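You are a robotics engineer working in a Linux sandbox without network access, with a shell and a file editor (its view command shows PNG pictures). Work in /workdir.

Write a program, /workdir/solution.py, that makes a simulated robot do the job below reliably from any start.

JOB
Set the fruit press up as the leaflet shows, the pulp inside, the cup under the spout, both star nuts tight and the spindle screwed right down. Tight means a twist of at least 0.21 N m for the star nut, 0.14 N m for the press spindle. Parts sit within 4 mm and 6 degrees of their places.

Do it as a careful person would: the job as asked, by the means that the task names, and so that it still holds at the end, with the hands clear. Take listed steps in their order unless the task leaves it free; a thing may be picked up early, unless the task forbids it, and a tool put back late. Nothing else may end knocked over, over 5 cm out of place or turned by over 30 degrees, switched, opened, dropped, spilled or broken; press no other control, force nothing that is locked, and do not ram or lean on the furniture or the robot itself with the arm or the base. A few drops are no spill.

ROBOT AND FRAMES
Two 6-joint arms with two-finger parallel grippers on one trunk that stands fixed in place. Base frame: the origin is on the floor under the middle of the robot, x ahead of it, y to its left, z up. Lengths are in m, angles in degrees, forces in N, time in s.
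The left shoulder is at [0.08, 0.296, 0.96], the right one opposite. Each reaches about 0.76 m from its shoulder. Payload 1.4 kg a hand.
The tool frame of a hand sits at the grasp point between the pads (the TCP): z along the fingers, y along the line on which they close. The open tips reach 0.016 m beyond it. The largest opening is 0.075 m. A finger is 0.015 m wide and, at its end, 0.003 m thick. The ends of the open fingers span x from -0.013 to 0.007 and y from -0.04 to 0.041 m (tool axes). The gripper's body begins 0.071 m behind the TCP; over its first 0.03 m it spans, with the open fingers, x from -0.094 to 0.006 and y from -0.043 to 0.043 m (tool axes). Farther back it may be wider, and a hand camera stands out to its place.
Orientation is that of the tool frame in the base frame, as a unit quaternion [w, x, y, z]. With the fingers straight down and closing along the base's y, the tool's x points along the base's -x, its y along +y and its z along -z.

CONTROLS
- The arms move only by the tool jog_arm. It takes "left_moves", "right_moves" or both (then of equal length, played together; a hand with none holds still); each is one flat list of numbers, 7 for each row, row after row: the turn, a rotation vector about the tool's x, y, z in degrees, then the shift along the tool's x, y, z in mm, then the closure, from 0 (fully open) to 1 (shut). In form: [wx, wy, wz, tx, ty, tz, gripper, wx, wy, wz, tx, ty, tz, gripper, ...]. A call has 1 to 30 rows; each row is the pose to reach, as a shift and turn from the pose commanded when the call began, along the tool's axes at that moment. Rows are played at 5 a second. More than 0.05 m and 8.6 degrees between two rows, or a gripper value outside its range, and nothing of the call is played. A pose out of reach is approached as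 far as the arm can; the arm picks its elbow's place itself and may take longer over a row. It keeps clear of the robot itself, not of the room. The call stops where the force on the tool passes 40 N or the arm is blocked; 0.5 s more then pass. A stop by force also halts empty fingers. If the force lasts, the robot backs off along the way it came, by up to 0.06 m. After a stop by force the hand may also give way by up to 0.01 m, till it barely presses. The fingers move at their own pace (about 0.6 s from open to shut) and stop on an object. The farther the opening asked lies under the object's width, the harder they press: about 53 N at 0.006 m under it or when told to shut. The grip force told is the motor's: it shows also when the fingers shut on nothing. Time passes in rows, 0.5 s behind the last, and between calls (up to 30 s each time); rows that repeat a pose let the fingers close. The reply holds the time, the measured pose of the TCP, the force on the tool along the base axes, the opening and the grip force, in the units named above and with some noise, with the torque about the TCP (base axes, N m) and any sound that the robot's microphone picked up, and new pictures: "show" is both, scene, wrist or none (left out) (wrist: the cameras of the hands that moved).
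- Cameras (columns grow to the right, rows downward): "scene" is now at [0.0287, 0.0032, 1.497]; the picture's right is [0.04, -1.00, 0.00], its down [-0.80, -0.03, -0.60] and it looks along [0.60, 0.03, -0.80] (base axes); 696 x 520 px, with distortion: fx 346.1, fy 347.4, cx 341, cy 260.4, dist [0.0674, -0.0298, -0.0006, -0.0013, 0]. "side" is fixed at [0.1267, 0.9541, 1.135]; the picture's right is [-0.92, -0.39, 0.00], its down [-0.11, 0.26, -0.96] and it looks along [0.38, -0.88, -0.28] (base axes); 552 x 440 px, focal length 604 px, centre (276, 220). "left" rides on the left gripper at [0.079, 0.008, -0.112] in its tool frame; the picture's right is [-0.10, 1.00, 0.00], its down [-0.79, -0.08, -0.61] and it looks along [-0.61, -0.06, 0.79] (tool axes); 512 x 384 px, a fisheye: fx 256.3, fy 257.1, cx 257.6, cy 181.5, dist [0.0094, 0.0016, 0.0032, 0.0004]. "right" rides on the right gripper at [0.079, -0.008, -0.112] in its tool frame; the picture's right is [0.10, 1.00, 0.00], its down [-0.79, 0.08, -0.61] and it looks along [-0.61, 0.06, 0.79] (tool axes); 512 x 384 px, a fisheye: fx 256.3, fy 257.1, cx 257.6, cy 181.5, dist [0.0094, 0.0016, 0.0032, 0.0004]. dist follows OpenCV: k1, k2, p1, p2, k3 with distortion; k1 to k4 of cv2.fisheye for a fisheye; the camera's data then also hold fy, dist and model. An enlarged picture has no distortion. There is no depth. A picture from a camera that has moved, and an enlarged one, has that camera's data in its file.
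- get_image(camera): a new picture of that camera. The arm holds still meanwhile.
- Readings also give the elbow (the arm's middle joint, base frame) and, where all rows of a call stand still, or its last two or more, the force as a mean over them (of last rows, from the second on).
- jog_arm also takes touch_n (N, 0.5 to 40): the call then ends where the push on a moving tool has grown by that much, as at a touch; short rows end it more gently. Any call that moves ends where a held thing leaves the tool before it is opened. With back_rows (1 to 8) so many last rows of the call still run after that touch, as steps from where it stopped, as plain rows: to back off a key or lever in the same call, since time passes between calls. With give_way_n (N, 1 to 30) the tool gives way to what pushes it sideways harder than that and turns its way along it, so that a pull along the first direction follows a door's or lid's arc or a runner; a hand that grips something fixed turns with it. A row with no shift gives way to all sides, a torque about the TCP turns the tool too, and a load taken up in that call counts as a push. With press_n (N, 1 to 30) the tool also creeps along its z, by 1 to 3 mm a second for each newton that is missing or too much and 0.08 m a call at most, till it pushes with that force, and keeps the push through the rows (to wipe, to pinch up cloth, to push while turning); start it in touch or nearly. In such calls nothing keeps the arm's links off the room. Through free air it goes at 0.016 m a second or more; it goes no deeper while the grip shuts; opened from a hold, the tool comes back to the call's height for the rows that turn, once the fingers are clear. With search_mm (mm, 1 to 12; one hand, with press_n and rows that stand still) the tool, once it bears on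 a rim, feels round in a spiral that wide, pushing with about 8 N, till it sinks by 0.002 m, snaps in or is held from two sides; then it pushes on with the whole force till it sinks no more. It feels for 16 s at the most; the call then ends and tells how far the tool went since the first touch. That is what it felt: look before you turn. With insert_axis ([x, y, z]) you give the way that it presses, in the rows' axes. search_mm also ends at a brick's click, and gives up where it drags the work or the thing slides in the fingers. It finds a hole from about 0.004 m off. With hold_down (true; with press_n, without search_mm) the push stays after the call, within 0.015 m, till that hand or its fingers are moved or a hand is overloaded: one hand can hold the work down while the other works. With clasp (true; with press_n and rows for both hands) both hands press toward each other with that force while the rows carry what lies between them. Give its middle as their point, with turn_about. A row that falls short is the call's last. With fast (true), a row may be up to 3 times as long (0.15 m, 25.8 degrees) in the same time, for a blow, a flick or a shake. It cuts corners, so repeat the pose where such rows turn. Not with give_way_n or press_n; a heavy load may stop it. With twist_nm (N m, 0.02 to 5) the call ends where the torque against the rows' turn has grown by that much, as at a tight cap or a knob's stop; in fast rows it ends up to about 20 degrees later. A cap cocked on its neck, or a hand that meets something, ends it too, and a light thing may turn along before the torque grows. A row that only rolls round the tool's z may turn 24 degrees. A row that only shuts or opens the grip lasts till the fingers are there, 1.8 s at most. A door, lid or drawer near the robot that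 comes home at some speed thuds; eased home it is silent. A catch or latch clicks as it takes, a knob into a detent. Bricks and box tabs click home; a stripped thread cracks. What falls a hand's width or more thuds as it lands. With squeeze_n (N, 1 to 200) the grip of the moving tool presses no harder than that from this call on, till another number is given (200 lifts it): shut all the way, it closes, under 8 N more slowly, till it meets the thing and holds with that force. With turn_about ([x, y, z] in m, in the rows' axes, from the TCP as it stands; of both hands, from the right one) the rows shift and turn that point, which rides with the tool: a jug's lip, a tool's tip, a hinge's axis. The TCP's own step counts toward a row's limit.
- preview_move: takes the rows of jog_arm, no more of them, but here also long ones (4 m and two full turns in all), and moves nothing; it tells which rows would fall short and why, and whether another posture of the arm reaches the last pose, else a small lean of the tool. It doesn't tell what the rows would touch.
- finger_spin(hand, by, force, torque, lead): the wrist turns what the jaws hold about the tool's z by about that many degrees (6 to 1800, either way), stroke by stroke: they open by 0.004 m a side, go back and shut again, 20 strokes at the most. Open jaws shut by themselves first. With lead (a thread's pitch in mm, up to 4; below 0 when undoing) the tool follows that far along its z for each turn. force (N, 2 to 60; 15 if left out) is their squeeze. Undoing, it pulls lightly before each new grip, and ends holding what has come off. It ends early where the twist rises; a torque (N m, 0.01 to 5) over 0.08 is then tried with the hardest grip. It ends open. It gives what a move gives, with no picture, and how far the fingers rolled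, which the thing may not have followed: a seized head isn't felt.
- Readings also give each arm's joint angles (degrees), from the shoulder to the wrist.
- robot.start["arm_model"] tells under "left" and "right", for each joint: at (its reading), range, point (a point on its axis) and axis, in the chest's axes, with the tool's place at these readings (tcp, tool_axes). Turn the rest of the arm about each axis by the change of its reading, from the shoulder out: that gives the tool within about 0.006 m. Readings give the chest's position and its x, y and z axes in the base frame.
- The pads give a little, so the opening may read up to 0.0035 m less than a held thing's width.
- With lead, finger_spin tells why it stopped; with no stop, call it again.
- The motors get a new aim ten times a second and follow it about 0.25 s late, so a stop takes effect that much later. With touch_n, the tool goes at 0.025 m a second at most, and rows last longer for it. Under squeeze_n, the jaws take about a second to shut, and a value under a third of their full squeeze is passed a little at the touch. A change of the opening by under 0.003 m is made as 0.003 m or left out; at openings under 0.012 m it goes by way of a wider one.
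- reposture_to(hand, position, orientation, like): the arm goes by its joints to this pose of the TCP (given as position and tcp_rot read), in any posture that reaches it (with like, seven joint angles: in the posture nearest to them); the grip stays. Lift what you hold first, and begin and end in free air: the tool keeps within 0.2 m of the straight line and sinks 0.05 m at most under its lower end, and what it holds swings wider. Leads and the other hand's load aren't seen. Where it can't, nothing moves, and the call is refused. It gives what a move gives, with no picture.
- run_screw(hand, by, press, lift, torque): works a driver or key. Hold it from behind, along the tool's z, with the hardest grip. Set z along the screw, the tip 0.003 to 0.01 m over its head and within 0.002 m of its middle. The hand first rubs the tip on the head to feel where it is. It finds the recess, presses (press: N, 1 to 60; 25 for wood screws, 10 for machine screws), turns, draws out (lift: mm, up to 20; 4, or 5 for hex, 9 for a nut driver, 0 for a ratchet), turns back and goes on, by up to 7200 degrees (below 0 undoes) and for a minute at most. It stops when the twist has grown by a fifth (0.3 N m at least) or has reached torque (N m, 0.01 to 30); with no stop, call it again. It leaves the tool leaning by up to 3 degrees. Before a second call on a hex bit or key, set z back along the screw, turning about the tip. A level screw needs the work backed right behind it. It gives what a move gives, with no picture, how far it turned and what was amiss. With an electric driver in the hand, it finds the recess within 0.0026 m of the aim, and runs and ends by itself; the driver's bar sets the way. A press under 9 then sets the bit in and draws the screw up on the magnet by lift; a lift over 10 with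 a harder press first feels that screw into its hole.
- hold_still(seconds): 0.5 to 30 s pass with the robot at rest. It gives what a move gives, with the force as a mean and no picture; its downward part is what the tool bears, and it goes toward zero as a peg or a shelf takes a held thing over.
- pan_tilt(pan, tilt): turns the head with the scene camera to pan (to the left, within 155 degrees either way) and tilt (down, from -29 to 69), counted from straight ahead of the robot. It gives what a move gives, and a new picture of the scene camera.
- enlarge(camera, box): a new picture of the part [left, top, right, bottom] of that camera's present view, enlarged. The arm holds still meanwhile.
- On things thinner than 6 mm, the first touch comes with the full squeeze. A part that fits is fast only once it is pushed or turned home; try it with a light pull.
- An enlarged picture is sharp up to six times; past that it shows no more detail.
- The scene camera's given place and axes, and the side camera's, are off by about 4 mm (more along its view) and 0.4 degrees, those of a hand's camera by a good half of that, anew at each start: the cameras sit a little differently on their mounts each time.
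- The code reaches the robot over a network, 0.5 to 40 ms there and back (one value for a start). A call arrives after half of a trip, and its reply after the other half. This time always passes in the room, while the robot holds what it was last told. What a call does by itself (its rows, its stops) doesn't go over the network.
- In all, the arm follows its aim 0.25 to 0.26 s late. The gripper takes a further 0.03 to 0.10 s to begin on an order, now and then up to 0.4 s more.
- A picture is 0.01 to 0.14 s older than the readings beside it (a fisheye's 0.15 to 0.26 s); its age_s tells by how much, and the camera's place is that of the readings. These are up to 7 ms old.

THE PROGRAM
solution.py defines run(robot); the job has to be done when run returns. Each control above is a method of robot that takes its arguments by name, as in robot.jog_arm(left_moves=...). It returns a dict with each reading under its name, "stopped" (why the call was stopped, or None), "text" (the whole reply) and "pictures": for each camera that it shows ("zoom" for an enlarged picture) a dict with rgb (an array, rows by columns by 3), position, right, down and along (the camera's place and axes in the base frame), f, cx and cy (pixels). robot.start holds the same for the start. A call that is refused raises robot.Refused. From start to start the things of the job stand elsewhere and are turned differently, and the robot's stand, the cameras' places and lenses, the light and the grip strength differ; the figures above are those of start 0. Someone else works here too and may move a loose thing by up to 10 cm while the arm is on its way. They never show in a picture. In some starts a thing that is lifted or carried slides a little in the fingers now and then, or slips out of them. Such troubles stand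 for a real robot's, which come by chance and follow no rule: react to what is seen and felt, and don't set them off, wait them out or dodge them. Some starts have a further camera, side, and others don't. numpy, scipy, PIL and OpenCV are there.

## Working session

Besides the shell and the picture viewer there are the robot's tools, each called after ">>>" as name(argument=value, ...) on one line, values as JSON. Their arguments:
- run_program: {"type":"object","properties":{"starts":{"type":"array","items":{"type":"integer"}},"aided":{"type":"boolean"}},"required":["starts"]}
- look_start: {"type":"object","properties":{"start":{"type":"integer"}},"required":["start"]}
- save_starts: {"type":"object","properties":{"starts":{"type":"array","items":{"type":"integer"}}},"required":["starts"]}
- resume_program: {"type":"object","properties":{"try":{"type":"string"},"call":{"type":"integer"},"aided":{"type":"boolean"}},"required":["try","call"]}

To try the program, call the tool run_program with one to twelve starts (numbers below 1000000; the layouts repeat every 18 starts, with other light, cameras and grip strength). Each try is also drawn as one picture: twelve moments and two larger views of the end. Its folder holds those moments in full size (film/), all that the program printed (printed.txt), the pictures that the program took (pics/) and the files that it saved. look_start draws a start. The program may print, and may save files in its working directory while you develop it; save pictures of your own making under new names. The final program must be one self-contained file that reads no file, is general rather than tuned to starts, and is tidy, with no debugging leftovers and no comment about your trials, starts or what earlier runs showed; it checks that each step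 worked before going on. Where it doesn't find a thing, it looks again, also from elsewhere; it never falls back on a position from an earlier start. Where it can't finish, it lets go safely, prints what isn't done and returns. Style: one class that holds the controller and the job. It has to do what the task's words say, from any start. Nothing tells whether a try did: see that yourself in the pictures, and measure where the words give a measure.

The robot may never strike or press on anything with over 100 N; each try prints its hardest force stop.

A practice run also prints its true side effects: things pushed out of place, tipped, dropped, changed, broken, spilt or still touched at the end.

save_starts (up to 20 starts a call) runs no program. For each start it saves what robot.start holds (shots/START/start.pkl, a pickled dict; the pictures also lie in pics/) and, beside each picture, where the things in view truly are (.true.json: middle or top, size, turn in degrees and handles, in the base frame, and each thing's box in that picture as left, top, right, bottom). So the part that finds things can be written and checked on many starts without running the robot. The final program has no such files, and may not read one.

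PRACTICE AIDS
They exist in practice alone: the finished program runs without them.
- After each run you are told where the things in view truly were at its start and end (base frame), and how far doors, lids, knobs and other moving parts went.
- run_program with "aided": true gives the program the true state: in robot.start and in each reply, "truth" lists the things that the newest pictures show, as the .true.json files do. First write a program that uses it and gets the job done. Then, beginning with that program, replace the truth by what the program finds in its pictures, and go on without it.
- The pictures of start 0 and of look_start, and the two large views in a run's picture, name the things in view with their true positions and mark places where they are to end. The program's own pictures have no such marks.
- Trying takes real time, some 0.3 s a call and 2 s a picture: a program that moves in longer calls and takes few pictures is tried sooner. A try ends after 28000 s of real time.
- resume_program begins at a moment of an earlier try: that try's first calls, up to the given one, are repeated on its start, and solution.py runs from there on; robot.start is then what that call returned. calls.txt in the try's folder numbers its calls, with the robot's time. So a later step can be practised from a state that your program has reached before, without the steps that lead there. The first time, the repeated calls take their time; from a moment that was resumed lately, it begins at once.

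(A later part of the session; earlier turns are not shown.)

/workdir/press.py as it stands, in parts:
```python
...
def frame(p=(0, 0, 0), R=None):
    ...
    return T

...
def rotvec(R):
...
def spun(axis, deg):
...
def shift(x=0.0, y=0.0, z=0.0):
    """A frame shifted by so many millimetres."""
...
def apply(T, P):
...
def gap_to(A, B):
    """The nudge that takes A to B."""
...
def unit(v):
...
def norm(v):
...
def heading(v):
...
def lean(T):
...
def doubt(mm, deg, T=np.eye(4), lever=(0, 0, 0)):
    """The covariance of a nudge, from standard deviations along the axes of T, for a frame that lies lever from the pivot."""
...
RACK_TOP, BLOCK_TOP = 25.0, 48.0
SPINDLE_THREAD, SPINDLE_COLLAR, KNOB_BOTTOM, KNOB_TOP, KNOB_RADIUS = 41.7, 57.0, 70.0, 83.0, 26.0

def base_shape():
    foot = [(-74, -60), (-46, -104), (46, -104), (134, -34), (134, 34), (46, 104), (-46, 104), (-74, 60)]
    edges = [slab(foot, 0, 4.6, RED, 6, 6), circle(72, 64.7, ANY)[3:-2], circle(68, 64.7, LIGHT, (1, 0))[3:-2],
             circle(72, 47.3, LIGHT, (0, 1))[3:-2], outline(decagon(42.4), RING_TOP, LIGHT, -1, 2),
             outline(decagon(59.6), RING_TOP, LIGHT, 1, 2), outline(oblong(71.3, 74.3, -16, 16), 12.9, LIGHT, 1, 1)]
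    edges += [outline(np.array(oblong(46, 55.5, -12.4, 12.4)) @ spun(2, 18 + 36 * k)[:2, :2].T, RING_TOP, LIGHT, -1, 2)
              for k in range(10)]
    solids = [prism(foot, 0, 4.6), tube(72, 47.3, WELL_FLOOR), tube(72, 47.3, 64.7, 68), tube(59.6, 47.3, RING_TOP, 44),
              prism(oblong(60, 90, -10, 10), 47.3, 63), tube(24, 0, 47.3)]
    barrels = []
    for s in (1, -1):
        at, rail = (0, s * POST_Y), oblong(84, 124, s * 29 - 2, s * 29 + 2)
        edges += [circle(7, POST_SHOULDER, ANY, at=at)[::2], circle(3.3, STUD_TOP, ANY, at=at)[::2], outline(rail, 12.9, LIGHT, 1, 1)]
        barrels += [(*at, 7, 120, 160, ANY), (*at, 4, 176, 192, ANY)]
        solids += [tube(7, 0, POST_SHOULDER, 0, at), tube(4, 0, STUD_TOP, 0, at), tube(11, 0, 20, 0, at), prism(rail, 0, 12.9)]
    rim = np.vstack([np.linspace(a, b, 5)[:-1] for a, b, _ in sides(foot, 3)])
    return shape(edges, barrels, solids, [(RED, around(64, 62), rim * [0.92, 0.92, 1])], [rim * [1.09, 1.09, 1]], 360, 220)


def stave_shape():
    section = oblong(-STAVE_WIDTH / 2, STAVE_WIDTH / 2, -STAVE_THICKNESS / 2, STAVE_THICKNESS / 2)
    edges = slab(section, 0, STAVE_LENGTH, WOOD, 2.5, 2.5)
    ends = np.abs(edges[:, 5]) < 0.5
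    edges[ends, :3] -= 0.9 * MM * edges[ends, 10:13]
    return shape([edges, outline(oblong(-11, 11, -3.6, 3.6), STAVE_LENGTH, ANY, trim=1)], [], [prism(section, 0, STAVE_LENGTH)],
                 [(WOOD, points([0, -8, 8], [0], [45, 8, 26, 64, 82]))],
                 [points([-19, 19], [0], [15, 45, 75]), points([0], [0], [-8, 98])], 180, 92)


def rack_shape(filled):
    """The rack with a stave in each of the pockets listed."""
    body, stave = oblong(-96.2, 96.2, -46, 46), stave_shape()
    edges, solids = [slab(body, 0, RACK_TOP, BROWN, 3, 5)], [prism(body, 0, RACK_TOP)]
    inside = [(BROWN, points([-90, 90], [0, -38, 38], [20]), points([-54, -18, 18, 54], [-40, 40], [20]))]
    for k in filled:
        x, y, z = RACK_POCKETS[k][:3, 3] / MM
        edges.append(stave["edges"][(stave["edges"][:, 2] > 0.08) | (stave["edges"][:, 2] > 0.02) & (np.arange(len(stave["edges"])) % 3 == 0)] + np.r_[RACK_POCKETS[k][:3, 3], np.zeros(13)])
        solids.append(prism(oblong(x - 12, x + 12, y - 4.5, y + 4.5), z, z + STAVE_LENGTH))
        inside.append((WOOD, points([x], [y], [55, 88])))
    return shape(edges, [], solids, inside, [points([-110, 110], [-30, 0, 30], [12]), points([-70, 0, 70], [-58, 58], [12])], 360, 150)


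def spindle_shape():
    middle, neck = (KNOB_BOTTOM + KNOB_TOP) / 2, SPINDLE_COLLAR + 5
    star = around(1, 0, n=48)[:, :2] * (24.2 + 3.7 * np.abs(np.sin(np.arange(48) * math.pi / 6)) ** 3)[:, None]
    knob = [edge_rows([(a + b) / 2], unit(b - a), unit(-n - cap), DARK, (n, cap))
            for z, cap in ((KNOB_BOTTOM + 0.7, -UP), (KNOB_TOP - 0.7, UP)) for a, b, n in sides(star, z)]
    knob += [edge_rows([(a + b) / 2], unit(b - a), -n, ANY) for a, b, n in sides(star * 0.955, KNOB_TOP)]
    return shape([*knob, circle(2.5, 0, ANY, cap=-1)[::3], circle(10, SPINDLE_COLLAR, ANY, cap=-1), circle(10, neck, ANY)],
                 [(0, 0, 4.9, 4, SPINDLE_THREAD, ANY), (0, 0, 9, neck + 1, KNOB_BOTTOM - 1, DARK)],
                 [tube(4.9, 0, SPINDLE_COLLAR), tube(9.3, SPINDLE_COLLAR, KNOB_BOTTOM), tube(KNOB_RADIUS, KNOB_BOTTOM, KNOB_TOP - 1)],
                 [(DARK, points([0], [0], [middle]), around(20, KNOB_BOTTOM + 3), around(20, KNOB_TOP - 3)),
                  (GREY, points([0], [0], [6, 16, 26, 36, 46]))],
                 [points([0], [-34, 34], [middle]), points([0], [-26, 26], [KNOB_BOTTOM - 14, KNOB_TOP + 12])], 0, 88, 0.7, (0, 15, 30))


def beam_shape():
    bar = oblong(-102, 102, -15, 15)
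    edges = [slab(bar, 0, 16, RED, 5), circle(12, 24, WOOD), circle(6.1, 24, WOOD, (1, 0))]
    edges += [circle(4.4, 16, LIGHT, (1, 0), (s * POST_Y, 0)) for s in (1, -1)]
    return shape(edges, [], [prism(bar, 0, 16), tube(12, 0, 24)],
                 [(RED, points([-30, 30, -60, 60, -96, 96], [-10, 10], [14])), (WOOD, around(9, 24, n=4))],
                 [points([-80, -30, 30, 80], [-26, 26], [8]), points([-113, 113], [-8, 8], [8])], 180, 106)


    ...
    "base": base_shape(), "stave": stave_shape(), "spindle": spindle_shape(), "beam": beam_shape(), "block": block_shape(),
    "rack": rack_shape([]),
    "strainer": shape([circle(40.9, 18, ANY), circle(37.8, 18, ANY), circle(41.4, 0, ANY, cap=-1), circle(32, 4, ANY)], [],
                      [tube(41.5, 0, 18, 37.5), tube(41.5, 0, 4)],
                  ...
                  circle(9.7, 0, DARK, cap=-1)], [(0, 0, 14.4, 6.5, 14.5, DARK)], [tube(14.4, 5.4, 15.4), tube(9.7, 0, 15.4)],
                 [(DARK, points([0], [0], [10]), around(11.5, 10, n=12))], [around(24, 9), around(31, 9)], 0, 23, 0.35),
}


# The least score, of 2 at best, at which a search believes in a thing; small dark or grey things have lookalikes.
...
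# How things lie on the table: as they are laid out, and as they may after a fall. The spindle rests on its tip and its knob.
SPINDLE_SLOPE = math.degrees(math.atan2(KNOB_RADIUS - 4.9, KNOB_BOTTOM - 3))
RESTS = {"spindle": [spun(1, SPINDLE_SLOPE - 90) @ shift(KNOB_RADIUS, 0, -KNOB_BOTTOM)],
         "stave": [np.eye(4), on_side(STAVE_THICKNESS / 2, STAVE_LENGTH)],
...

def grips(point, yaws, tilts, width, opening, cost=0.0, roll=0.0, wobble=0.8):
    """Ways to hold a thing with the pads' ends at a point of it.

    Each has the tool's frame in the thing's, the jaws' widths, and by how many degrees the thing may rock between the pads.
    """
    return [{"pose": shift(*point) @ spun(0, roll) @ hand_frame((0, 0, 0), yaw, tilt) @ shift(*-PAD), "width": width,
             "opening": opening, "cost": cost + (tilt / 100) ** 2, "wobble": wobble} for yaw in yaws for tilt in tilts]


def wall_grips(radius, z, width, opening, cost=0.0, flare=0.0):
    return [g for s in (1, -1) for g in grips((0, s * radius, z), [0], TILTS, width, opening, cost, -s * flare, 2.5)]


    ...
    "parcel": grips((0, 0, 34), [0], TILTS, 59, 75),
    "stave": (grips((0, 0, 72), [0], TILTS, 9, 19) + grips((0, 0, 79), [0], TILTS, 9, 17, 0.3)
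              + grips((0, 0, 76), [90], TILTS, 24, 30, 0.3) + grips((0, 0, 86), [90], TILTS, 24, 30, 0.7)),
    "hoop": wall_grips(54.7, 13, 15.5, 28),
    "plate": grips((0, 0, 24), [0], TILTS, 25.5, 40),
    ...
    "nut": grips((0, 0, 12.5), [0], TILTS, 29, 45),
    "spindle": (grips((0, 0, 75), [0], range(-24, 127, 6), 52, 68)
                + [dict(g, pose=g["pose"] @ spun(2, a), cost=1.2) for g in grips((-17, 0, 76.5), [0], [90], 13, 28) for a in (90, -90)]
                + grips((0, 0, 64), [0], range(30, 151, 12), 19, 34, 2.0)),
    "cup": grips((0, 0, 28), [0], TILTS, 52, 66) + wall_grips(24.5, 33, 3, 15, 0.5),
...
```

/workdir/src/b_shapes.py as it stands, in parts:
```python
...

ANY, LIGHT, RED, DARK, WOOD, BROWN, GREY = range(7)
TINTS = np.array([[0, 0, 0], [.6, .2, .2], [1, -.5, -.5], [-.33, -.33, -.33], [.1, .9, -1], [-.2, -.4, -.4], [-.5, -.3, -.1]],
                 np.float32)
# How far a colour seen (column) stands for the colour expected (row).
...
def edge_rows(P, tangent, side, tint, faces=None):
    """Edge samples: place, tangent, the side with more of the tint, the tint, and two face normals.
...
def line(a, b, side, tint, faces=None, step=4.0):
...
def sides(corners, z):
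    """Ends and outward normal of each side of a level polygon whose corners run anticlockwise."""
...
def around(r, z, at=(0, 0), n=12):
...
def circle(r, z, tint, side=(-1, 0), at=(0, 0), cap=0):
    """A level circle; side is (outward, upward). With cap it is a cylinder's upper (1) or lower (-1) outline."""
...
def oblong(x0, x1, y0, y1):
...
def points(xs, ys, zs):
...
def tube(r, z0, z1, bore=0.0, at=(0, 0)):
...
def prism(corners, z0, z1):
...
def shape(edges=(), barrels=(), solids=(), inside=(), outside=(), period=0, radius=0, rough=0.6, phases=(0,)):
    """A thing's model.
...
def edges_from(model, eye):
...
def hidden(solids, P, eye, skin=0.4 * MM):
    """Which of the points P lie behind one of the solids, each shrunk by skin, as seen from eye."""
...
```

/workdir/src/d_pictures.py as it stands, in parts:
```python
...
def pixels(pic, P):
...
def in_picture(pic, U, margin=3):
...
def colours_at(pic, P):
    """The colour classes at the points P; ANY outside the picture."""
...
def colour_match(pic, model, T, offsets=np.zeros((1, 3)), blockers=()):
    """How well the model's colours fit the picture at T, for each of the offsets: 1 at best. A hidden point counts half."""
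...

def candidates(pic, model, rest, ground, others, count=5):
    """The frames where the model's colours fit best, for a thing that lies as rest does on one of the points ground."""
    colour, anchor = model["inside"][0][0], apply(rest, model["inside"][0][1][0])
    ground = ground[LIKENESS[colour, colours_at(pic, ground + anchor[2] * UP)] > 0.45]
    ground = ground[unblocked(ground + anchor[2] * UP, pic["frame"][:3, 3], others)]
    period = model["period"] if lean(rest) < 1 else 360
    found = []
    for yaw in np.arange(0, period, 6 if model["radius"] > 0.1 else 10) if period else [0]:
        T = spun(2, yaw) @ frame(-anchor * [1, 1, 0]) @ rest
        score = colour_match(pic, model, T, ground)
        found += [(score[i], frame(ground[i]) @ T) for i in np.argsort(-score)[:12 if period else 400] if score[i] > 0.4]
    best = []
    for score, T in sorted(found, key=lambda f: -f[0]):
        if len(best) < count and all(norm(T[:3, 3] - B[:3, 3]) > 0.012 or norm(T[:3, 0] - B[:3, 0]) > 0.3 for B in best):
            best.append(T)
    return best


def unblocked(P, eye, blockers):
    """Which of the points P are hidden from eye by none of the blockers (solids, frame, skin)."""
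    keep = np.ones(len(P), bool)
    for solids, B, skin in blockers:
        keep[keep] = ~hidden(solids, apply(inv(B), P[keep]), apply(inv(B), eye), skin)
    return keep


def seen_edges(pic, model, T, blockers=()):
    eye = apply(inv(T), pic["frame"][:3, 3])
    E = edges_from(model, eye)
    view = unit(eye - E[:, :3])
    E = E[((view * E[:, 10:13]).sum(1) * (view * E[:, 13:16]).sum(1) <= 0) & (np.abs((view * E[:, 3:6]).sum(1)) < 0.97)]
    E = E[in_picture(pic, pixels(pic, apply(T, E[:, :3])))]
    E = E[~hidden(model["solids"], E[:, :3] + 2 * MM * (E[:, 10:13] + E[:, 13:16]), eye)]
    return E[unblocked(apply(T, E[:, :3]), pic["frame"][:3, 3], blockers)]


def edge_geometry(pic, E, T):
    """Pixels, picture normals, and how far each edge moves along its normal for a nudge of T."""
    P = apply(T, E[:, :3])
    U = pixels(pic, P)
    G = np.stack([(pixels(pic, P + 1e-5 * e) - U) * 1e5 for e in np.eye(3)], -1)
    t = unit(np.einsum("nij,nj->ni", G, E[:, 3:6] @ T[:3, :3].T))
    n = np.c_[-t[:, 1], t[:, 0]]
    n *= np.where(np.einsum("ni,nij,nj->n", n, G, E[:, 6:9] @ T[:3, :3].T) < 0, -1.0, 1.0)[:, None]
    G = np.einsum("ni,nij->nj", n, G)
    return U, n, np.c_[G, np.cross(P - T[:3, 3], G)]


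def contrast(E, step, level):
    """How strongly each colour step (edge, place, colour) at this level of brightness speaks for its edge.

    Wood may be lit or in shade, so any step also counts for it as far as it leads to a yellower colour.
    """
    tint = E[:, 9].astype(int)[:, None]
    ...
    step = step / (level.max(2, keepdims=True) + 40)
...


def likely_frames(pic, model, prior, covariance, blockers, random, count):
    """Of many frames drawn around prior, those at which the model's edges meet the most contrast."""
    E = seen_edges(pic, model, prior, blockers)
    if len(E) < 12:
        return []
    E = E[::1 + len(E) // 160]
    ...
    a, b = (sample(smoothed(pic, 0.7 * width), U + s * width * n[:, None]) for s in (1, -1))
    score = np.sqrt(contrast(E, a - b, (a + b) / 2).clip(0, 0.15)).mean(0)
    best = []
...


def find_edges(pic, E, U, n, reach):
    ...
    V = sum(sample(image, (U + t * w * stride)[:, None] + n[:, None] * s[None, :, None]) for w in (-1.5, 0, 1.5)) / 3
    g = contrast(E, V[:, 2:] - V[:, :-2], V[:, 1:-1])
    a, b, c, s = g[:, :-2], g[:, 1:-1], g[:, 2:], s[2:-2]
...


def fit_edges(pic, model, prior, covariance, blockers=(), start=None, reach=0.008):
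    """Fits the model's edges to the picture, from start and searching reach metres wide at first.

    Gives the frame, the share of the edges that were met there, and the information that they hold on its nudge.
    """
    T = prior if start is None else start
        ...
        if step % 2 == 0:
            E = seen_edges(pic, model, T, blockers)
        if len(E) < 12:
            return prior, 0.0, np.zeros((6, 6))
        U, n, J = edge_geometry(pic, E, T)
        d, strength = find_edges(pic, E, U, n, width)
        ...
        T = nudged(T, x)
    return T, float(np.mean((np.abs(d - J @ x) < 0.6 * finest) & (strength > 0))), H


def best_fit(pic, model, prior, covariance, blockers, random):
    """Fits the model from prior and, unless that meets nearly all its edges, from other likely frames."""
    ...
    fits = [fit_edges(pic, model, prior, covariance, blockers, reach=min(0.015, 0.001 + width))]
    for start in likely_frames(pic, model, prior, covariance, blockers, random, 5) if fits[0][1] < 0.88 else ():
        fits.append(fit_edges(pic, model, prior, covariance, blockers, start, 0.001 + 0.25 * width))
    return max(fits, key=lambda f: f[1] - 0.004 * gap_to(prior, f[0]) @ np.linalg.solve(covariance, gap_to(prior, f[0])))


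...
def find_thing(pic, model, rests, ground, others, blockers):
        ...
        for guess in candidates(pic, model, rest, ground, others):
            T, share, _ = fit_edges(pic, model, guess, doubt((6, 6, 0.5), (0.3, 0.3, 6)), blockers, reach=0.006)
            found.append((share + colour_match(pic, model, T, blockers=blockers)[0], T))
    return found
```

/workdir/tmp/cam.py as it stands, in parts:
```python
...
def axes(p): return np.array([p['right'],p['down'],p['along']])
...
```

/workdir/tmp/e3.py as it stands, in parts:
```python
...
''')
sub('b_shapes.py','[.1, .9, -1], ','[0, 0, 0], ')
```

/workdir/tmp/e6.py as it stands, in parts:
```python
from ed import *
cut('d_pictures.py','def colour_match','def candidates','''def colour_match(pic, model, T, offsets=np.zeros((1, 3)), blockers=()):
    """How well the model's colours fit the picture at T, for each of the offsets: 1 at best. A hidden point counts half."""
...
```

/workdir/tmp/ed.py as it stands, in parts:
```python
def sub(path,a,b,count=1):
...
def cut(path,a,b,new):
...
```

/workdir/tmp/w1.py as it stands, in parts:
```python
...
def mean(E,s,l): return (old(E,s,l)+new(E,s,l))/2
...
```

View /workdir/tmp/m.png

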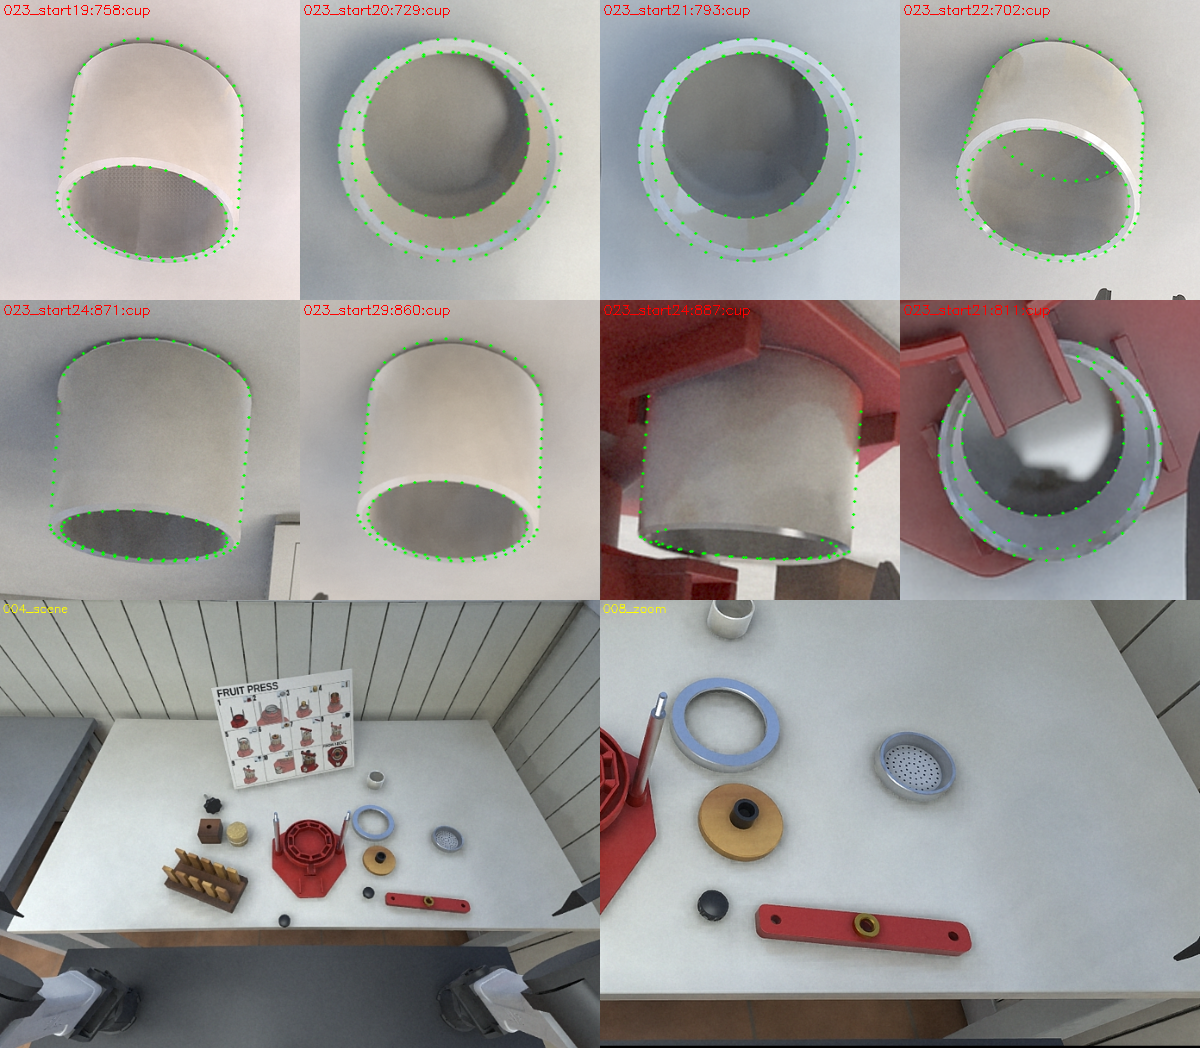

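```bash
cd /workdir && cat tmp/ed.py; rm -rf old/src_024; cp -r src old/src_024; cat > tmp/e1.py <<'E'
from ed import *
# ---- shapes
sub('b_shapes','ANY, LIGHT, RED, DARK, WOOD, BROWN, GREY = range(7)\n','ANY, LIGHT, RED, DARK, WOOD, BROWN, GREY, SHADE = range(8)\n')
sub('b_shapes','''TINTS = np.array([[0, 0, 0], [.6, .2, .2], [1, -.5, -.5], [-.33, -.33, -.33], [.1, .9, -1], [-.2, -.4, -.4], [-.5, -.3, -.1]],
                 np.float32)''','''TINTS = np.array([[0, 0, 0], [.6, .2, .2], [1, -.5, -.5], [-.33, -.33, -.33], [.1, .9, -1], [-.2, -.4, -.4], [-.5, -.3, -.1],
                  [0, 0, 0]], np.float32)''')
sub('c_parts','circle(72, 64.7, ANY)[3:-2]','circle(72, 64.7, SHADE)[3:-2]')
cut('c_parts','def stave_shape','def rack_shape','''def stave_shape():
    """The ends are chamfered. A face seen at a grazing angle mirrors its surroundings, so its near edge is the one that shows."""
    section = oblong(-STAVE_WIDTH / 2, STAVE_WIDTH / 2, -STAVE_THICKNESS / 2, STAVE_THICKNESS / 2)
    edges, walls = [], sides(section, 0)
    for (a, b, n), (_, _, m) in zip(walls, walls[1:] + walls[:1]):
        edges.append(line(b + 3 * UP, b + (STAVE_LENGTH - 3) * UP, -n - m, WOOD, (n - 0.1 * m, m - 0.1 * n), 5))
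        ends, bevel, step = np.array([a, b]) - np.outer([-1.8, 1.8], unit(b - a)), unit(n - UP), norm(b - a) ** 0.5 / 4.5
        edges += [line(*(ends + 1.5 * UP), UP - n, WOOD, (n, bevel), step), line(*(ends - 1.5 * n), UP - n, WOOD, (bevel, -UP), step)]
        edges += [line(*(ends + STAVE_LENGTH * UP - 1.5 * d), -n - UP, ANY, step=norm(b - a) / 7) for d in (n, UP)]
    return shape(edges, [], [prism(section, 0.6, STAVE_LENGTH - 0.6)], [(WOOD, points([0, -8, 8], [0], [45, 8, 26, 64, 82]))],
                 [points([-19, 19], [0], [15, 45, 75]), points([0], [0], [-8, 98])], 180, 92, 0.45)


''')
sub('c_parts','''    body, stave = oblong(-96.2, 96.2, -46, 46), stave_shape()
''','''    body, stave = oblong(-96.2, 96.2, -46, 46), SHAPES["stave"]["edges"][::2]
''')
sub('c_parts','''        edges.append(stave["edges"][(stave["edges"][:, 2] > 0.08) | (stave["edges"][:, 2] > 0.02) & (np.arange(len(stave["edges"])) % 3 == 0)] + np.r_[RACK_POCKETS[k][:3, 3], np.zeros(13)])
        solids.append(prism(oblong(x - 12, x + 12, y - 4.5, y + 4.5), z, z + STAVE_LENGTH))
''','''        edges.append(stave[stave[:, 2] > 0.02] + np.r_[RACK_POCKETS[k][:3, 3], np.zeros(13)])
        solids.append(prism(oblong(x - 12, x + 12, y - 4.5, y + 4.5), z, z + STAVE_LENGTH - 0.6))
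''')
sub('c_parts','''    "rack": rack_shape([]),
''','')
sub('c_parts','''0, 23, 0.35),
}

''','''0, 23, 0.35),
}
SHAPES["rack"] = rack_shape([])
''')
sub('c_parts','SPINDLE_THREAD, SPINDLE_COLLAR, KNOB_BOTTOM, KNOB_TOP, KNOB_RADIUS = 41.7, 57.0, 70.0, 83.0, 26.0','SPINDLE_THREAD, SPINDLE_COLLAR, KNOB_BOTTOM, KNOB_TOP, KNOB_RADIUS = 41.7, 56.6, 68.5, 83.6, 26.2')
cut('c_parts','def spindle_shape','def beam_shape','''def spindle_shape():
    middle, neck = (KNOB_BOTTOM + KNOB_TOP) / 2, SPINDLE_COLLAR + 5.2
    star = around(1, 0, n=48)[:, :2] * (KNOB_RADIUS - 3.6 * np.cos(np.arange(48) * math.pi / 6) ** 2)[:, None]
    knob = [edge_rows([(a + b) / 2], unit(b - a), unit(-n - cap), DARK, (n, cap))
            for z, cap in ((KNOB_BOTTOM + 1.3, -UP), (KNOB_TOP - 1.3, UP)) for a, b, n in sides(star, z)]
    knob += [edge_rows([(a + b) / 2], unit(b - a), -n, ANY) for a, b, n in sides(star * 0.948, KNOB_TOP)[::2]]
    return shape([*knob, circle(3.2, 0.3, ANY, cap=-1)[::2], circle(10, SPINDLE_COLLAR, ANY, cap=-1), circle(10, neck, ANY)],
                 [(0, 0, 5.15, 4, SPINDLE_THREAD, ANY), (0, 0, 9.6, neck + 1, KNOB_BOTTOM, DARK)],
                 [tube(5, 0.5, SPINDLE_COLLAR), tube(9.3, SPINDLE_COLLAR, KNOB_BOTTOM), tube(24.6, KNOB_BOTTOM + 1, KNOB_TOP - 1)],
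                 [(DARK, points([0], [0], [middle]), around(19, KNOB_BOTTOM + 3), around(19, KNOB_TOP - 3))],
                 [points([0], [-34, 34], [middle]), points([0], [-26, 26], [KNOB_BOTTOM - 14, KNOB_TOP + 12])], 0, 88, 0.6, (0, 15, 30))


''')
sub('c_parts','KNOB_RADIUS - 4.9, KNOB_BOTTOM - 3))','KNOB_RADIUS - 4.9, KNOB_BOTTOM - 1.5))')
sub('c_parts','shift(KNOB_RADIUS, 0, -KNOB_BOTTOM)]','shift(KNOB_RADIUS, 0, -KNOB_BOTTOM - 1)]')
# ---- grips
sub('c_parts','roll=0.0, wobble=0.8):','roll=0.0, wobble=(0.8, 2.5, 0.8)):')
sub('c_parts',"and by how many degrees the thing may rock between the pads.","and by how many degrees the thing may turn about the tool's axes.")
sub('c_parts','-s * flare, 2.5)]\n','''-s * flare, (2.5, 2.5, 0.8))]


def stave_grips(z, yaw, width, opening, cost=0.0):
    return grips((0, 0, z), [yaw], TILTS, width, opening, cost, wobble=(0.6, 1.2, 0.8))
''')
cut('c_parts','    "stave": (grips((0, 0, 72)','    "hoop": wall','''    "stave": stave_grips(72, 0, 9, 20) + stave_grips(79, 0, 9, 17, 0.3) + stave_grips(76, 90, 24, 30, 0.4) + stave_grips(86, 90, 24, 30, 0.8),
''')
sub('c_parts','wall_grips(54.7, 13, 15.5, 28)','wall_grips(54.7, 13, 15.5, 32)')
sub('c_parts','range(-24, 127, 6), 52, 68)','range(-24, 127, 6), 53, 68)')
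sub('c_parts','grips((-17, 0, 76.5), [0], [90], 13, 28)','grips((-16, 0, 76), [0], [90], 15, 30)')
sub('c_parts','grips((0, 0, 64), [0], range(30, 151, 12), 19, 34, 2.0)','grips((0, 0, 62), [0], range(30, 151, 12), 19.5, 34, 2.0)')
# ---- pictures
cut('d_pictures','def candidates','def unblocked','''def candidates(pic, model, rest, ground, others):
    """The frames where the model's colours fit best, for a thing that lies as rest does on one of the points ground.

    Colours tell little of the heading of a thing on its side, so it gets a candidate for each heading.
    """
    colour, anchor = model["inside"][0][0], apply(rest, model["inside"][0][1][0])
    ground = ground[LIKENESS[colour, colours_at(pic, ground + anchor[2] * UP)] > 0.45]
    ground = ground[unblocked(ground + anchor[2] * UP, pic["frame"][:3, 3], others)]
    period = model["period"] if lean(rest) < 1 else 360
    found, best = [], []
    for yaw in np.arange(0, period, 6 if model["radius"] > 0.1 else 10) if period else [0]:
        T = spun(2, yaw) @ frame(-anchor * [1, 1, 0]) @ rest
        score = colour_match(pic, model, T, ground)
        found += [(score[i], frame(ground[i]) @ T) for i in np.argsort(-score)[:12 if period else 400] if score[i] > 0.4]
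    count, apart, turned = (5, 0.012, 0.3) if lean(rest) < 1 else (24, 0.04, 0.1)
    for score, T in sorted(found, key=lambda f: -f[0]):
        if len(best) < count and all(norm((T - B)[:3] @ np.r_[model["inside"][0][1][0], 1]) > apart or norm(rotvec(inv(B) @ T)) > turned for B in best):
            best.append(T)
    return best


''')
cut('d_pictures','def seen_edges','def edge_geometry','''def facing_edges(pic, model, T):
    """The edges of the model at T that would show if nothing else were there."""
    eye = apply(inv(T), pic["frame"][:3, 3])
    E = edges_from(model, eye)
    view = unit(eye - E[:, :3])
    E = E[((view * E[:, 10:13]).sum(1) * (view * E[:, 13:16]).sum(1) <= 0) & (np.abs((view * E[:, 3:6]).sum(1)) < 0.97)]
    return E[~hidden(model["solids"], E[:, :3] + 2 * MM * (E[:, 10:13] + E[:, 13:16]), eye)]


def in_view(pic, E, T, blockers):
    E = E[in_picture(pic, pixels(pic, apply(T, E[:, :3])))]
    return E[unblocked(apply(T, E[:, :3]), pic["frame"][:3, 3], blockers)]


''')
cut('d_pictures','def contrast','def likely_frames','''def contrast(E, inner, outer):
    """How strongly each pair of colours (edge, place, colour) on the two sides speaks for its edge.

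    Wood may be lit or in shade, so any step also counts for it as far as it leads to a yellower colour. The edges
    within the red press count for its own tints alone.
    """
    tint, step, level = E[:, 9].astype(int)[:, None], inner - outer, (inner + outer) / 2
    yellowing = (level[..., 2] * step[..., 1] - level[..., 1] * step[..., 2]) / (level[..., 1] + level[..., 2] + 30) ** 2
    step = step / (level.max(2, keepdims=True) + 40)
    size, toward = 0.58 * np.linalg.norm(step, axis=2), (step * TINTS[tint]).sum(2)
    red = [(c[..., 0] > 1.5 * c[..., 1] + 8) & (c[..., 2] > 0.8 * c[..., 1]) for c in (inner, outer)]
    foreign = red[0] & np.isin(tint, (ANY, WOOD, DARK, GREY)) & (red[1] | (tint != ANY))
    return np.select([foreign, np.isin(tint, (ANY, SHADE)), tint == WOOD], [0, size, np.maximum(toward, np.minimum(size, 10 * yellowing))], toward)


''')
sub('d_pictures','E = seen_edges(pic, model, prior, blockers)','E = in_view(pic, facing_edges(pic, model, prior), prior, blockers)')
sub('d_pictures','contrast(E, a - b, (a + b) / 2)','contrast(E, a, b)')
sub('d_pictures','contrast(E, V[:, 2:] - V[:, :-2], V[:, 1:-1])','contrast(E, V[:, 2:], V[:, :-2])')
sub('d_pictures','''    Gives the frame, the share of the edges that were met there, and the information that they hold on its nudge.
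''','''    Gives the frame, the share of the edges in view that were met there, the merit (the share of all edges, with
    those out of view counted half), and the information that the edges hold on the frame's nudge.
''')
sub('d_pictures','''            E = seen_edges(pic, model, T, blockers)
        if len(E) < 12:
            return prior, 0.0, np.zeros((6, 6))
''','''            facing = facing_edges(pic, model, T)
            E = in_view(pic, facing, T, blockers)
        if len(E) < 12:
            return {"frame": prior, "share": 0.0, "merit": 0.0, "information": np.zeros((6, 6))}
''')
sub('d_pictures','''    return T, float(np.mean((np.abs(d - J @ x) < 0.6 * finest) & (strength > 0))), H
''','''    share = float(np.mean((np.abs(d - J @ x) < 0.6 * finest) & (strength > 0)))
    return {"frame": T, "share": share, "merit": 0.5 + (share - 0.5) * len(E) / len(facing), "information": H}
''')
sub('d_pictures','if fits[0][1] < 0.88 else','if fits[0]["share"] < 0.88 else')
sub('d_pictures','''    return max(fits, key=lambda f: f[1] - 0.004 * gap_to(prior, f[0]) @ np.linalg.solve(covariance, gap_to(prior, f[0])))
''','''    gaps = np.array([gap_to(prior, fit["frame"]) for fit in fits])
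    return fits[np.argmax([quality(fit) for fit in fits] - 0.0035 * (gaps * np.linalg.solve(covariance, gaps.T).T).sum(1))]
''')
sub('d_pictures','def best_fit(','''def quality(fit):
    return (fit["share"] + 2 * fit["merit"]) / 3 if fit["share"] > 0.5 else fit["share"]


def best_fit(''')
sub('d_pictures','''            T, share, _ = fit_edges(pic, model, guess, doubt((6, 6, 0.5), (0.3, 0.3, 6)), blockers, reach=0.006)
            found.append((share + colour_match(pic, model, T, blockers=blockers)[0], T))
''','''            lever = guess[:3, 3] - apply(guess, model["inside"][0][1][0])
            covariance = doubt((6, 6, 0.5), (0.3, 0.3, 6), lever=lever * [1, 1, 0]) + doubt(0, (0, 0, 12 * (len(model["phases"]) > 1)), guess)
            fit = fit_edges(pic, model, guess, covariance, blockers, reach=0.006)
            found.append((quality(fit) + colour_match(pic, model, fit["frame"], blockers=blockers)[0], fit["frame"]))
''')
E
cd tmp && python3 e1.py
```

```text
def sub(path,a,b,count=1):
    path='/workdir/src/'+path if '/' not in path else path
    s=open(path).read(); assert a in s,(path,a); open(path,'w').write(s.replace(a,b,count))
def cut(path,a,b,new):
    path='/workdir/src/'+path if '/' not in path else path
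    s=open(path).read(); i=s.index(a); k=s.index(b,i) if b else len(s); open(path,'w').write(s[:i]+new+s[k:])Traceback (most recent call last):
  File "/workdir/tmp/e1.py", line 3, in <module>
    sub('b_shapes','ANY, LIGHT, RED, DARK, WOOD, BROWN, GREY = range(7)\n','ANY, LIGHT, RED, DARK, WOOD, BROWN, GREY, SHADE = range(8)\n')
    ~~~^^^^^^^^^^^^^^^^^^^^^^^^^^^^^^^^^^^^^^^^^^^^^^^^^^^^^^^^^^^^^^^^^^^^^^^^^^^^^^^^^^^^^^^^^^^^^^^^^^^^^^^^^^^^^^^^^^^^^^^^^^^^^^^^^^^
  File "/workdir/tmp/ed.py", line 3, in sub
    s=open(path).read(); assert a in s,(path,a); open(path,'w').write(s.replace(a,b,count))
      ~~~~^^^^^^
FileNotFoundError: [Errno 2] No such file or directory: '/workdir/src/b_shapes'
```

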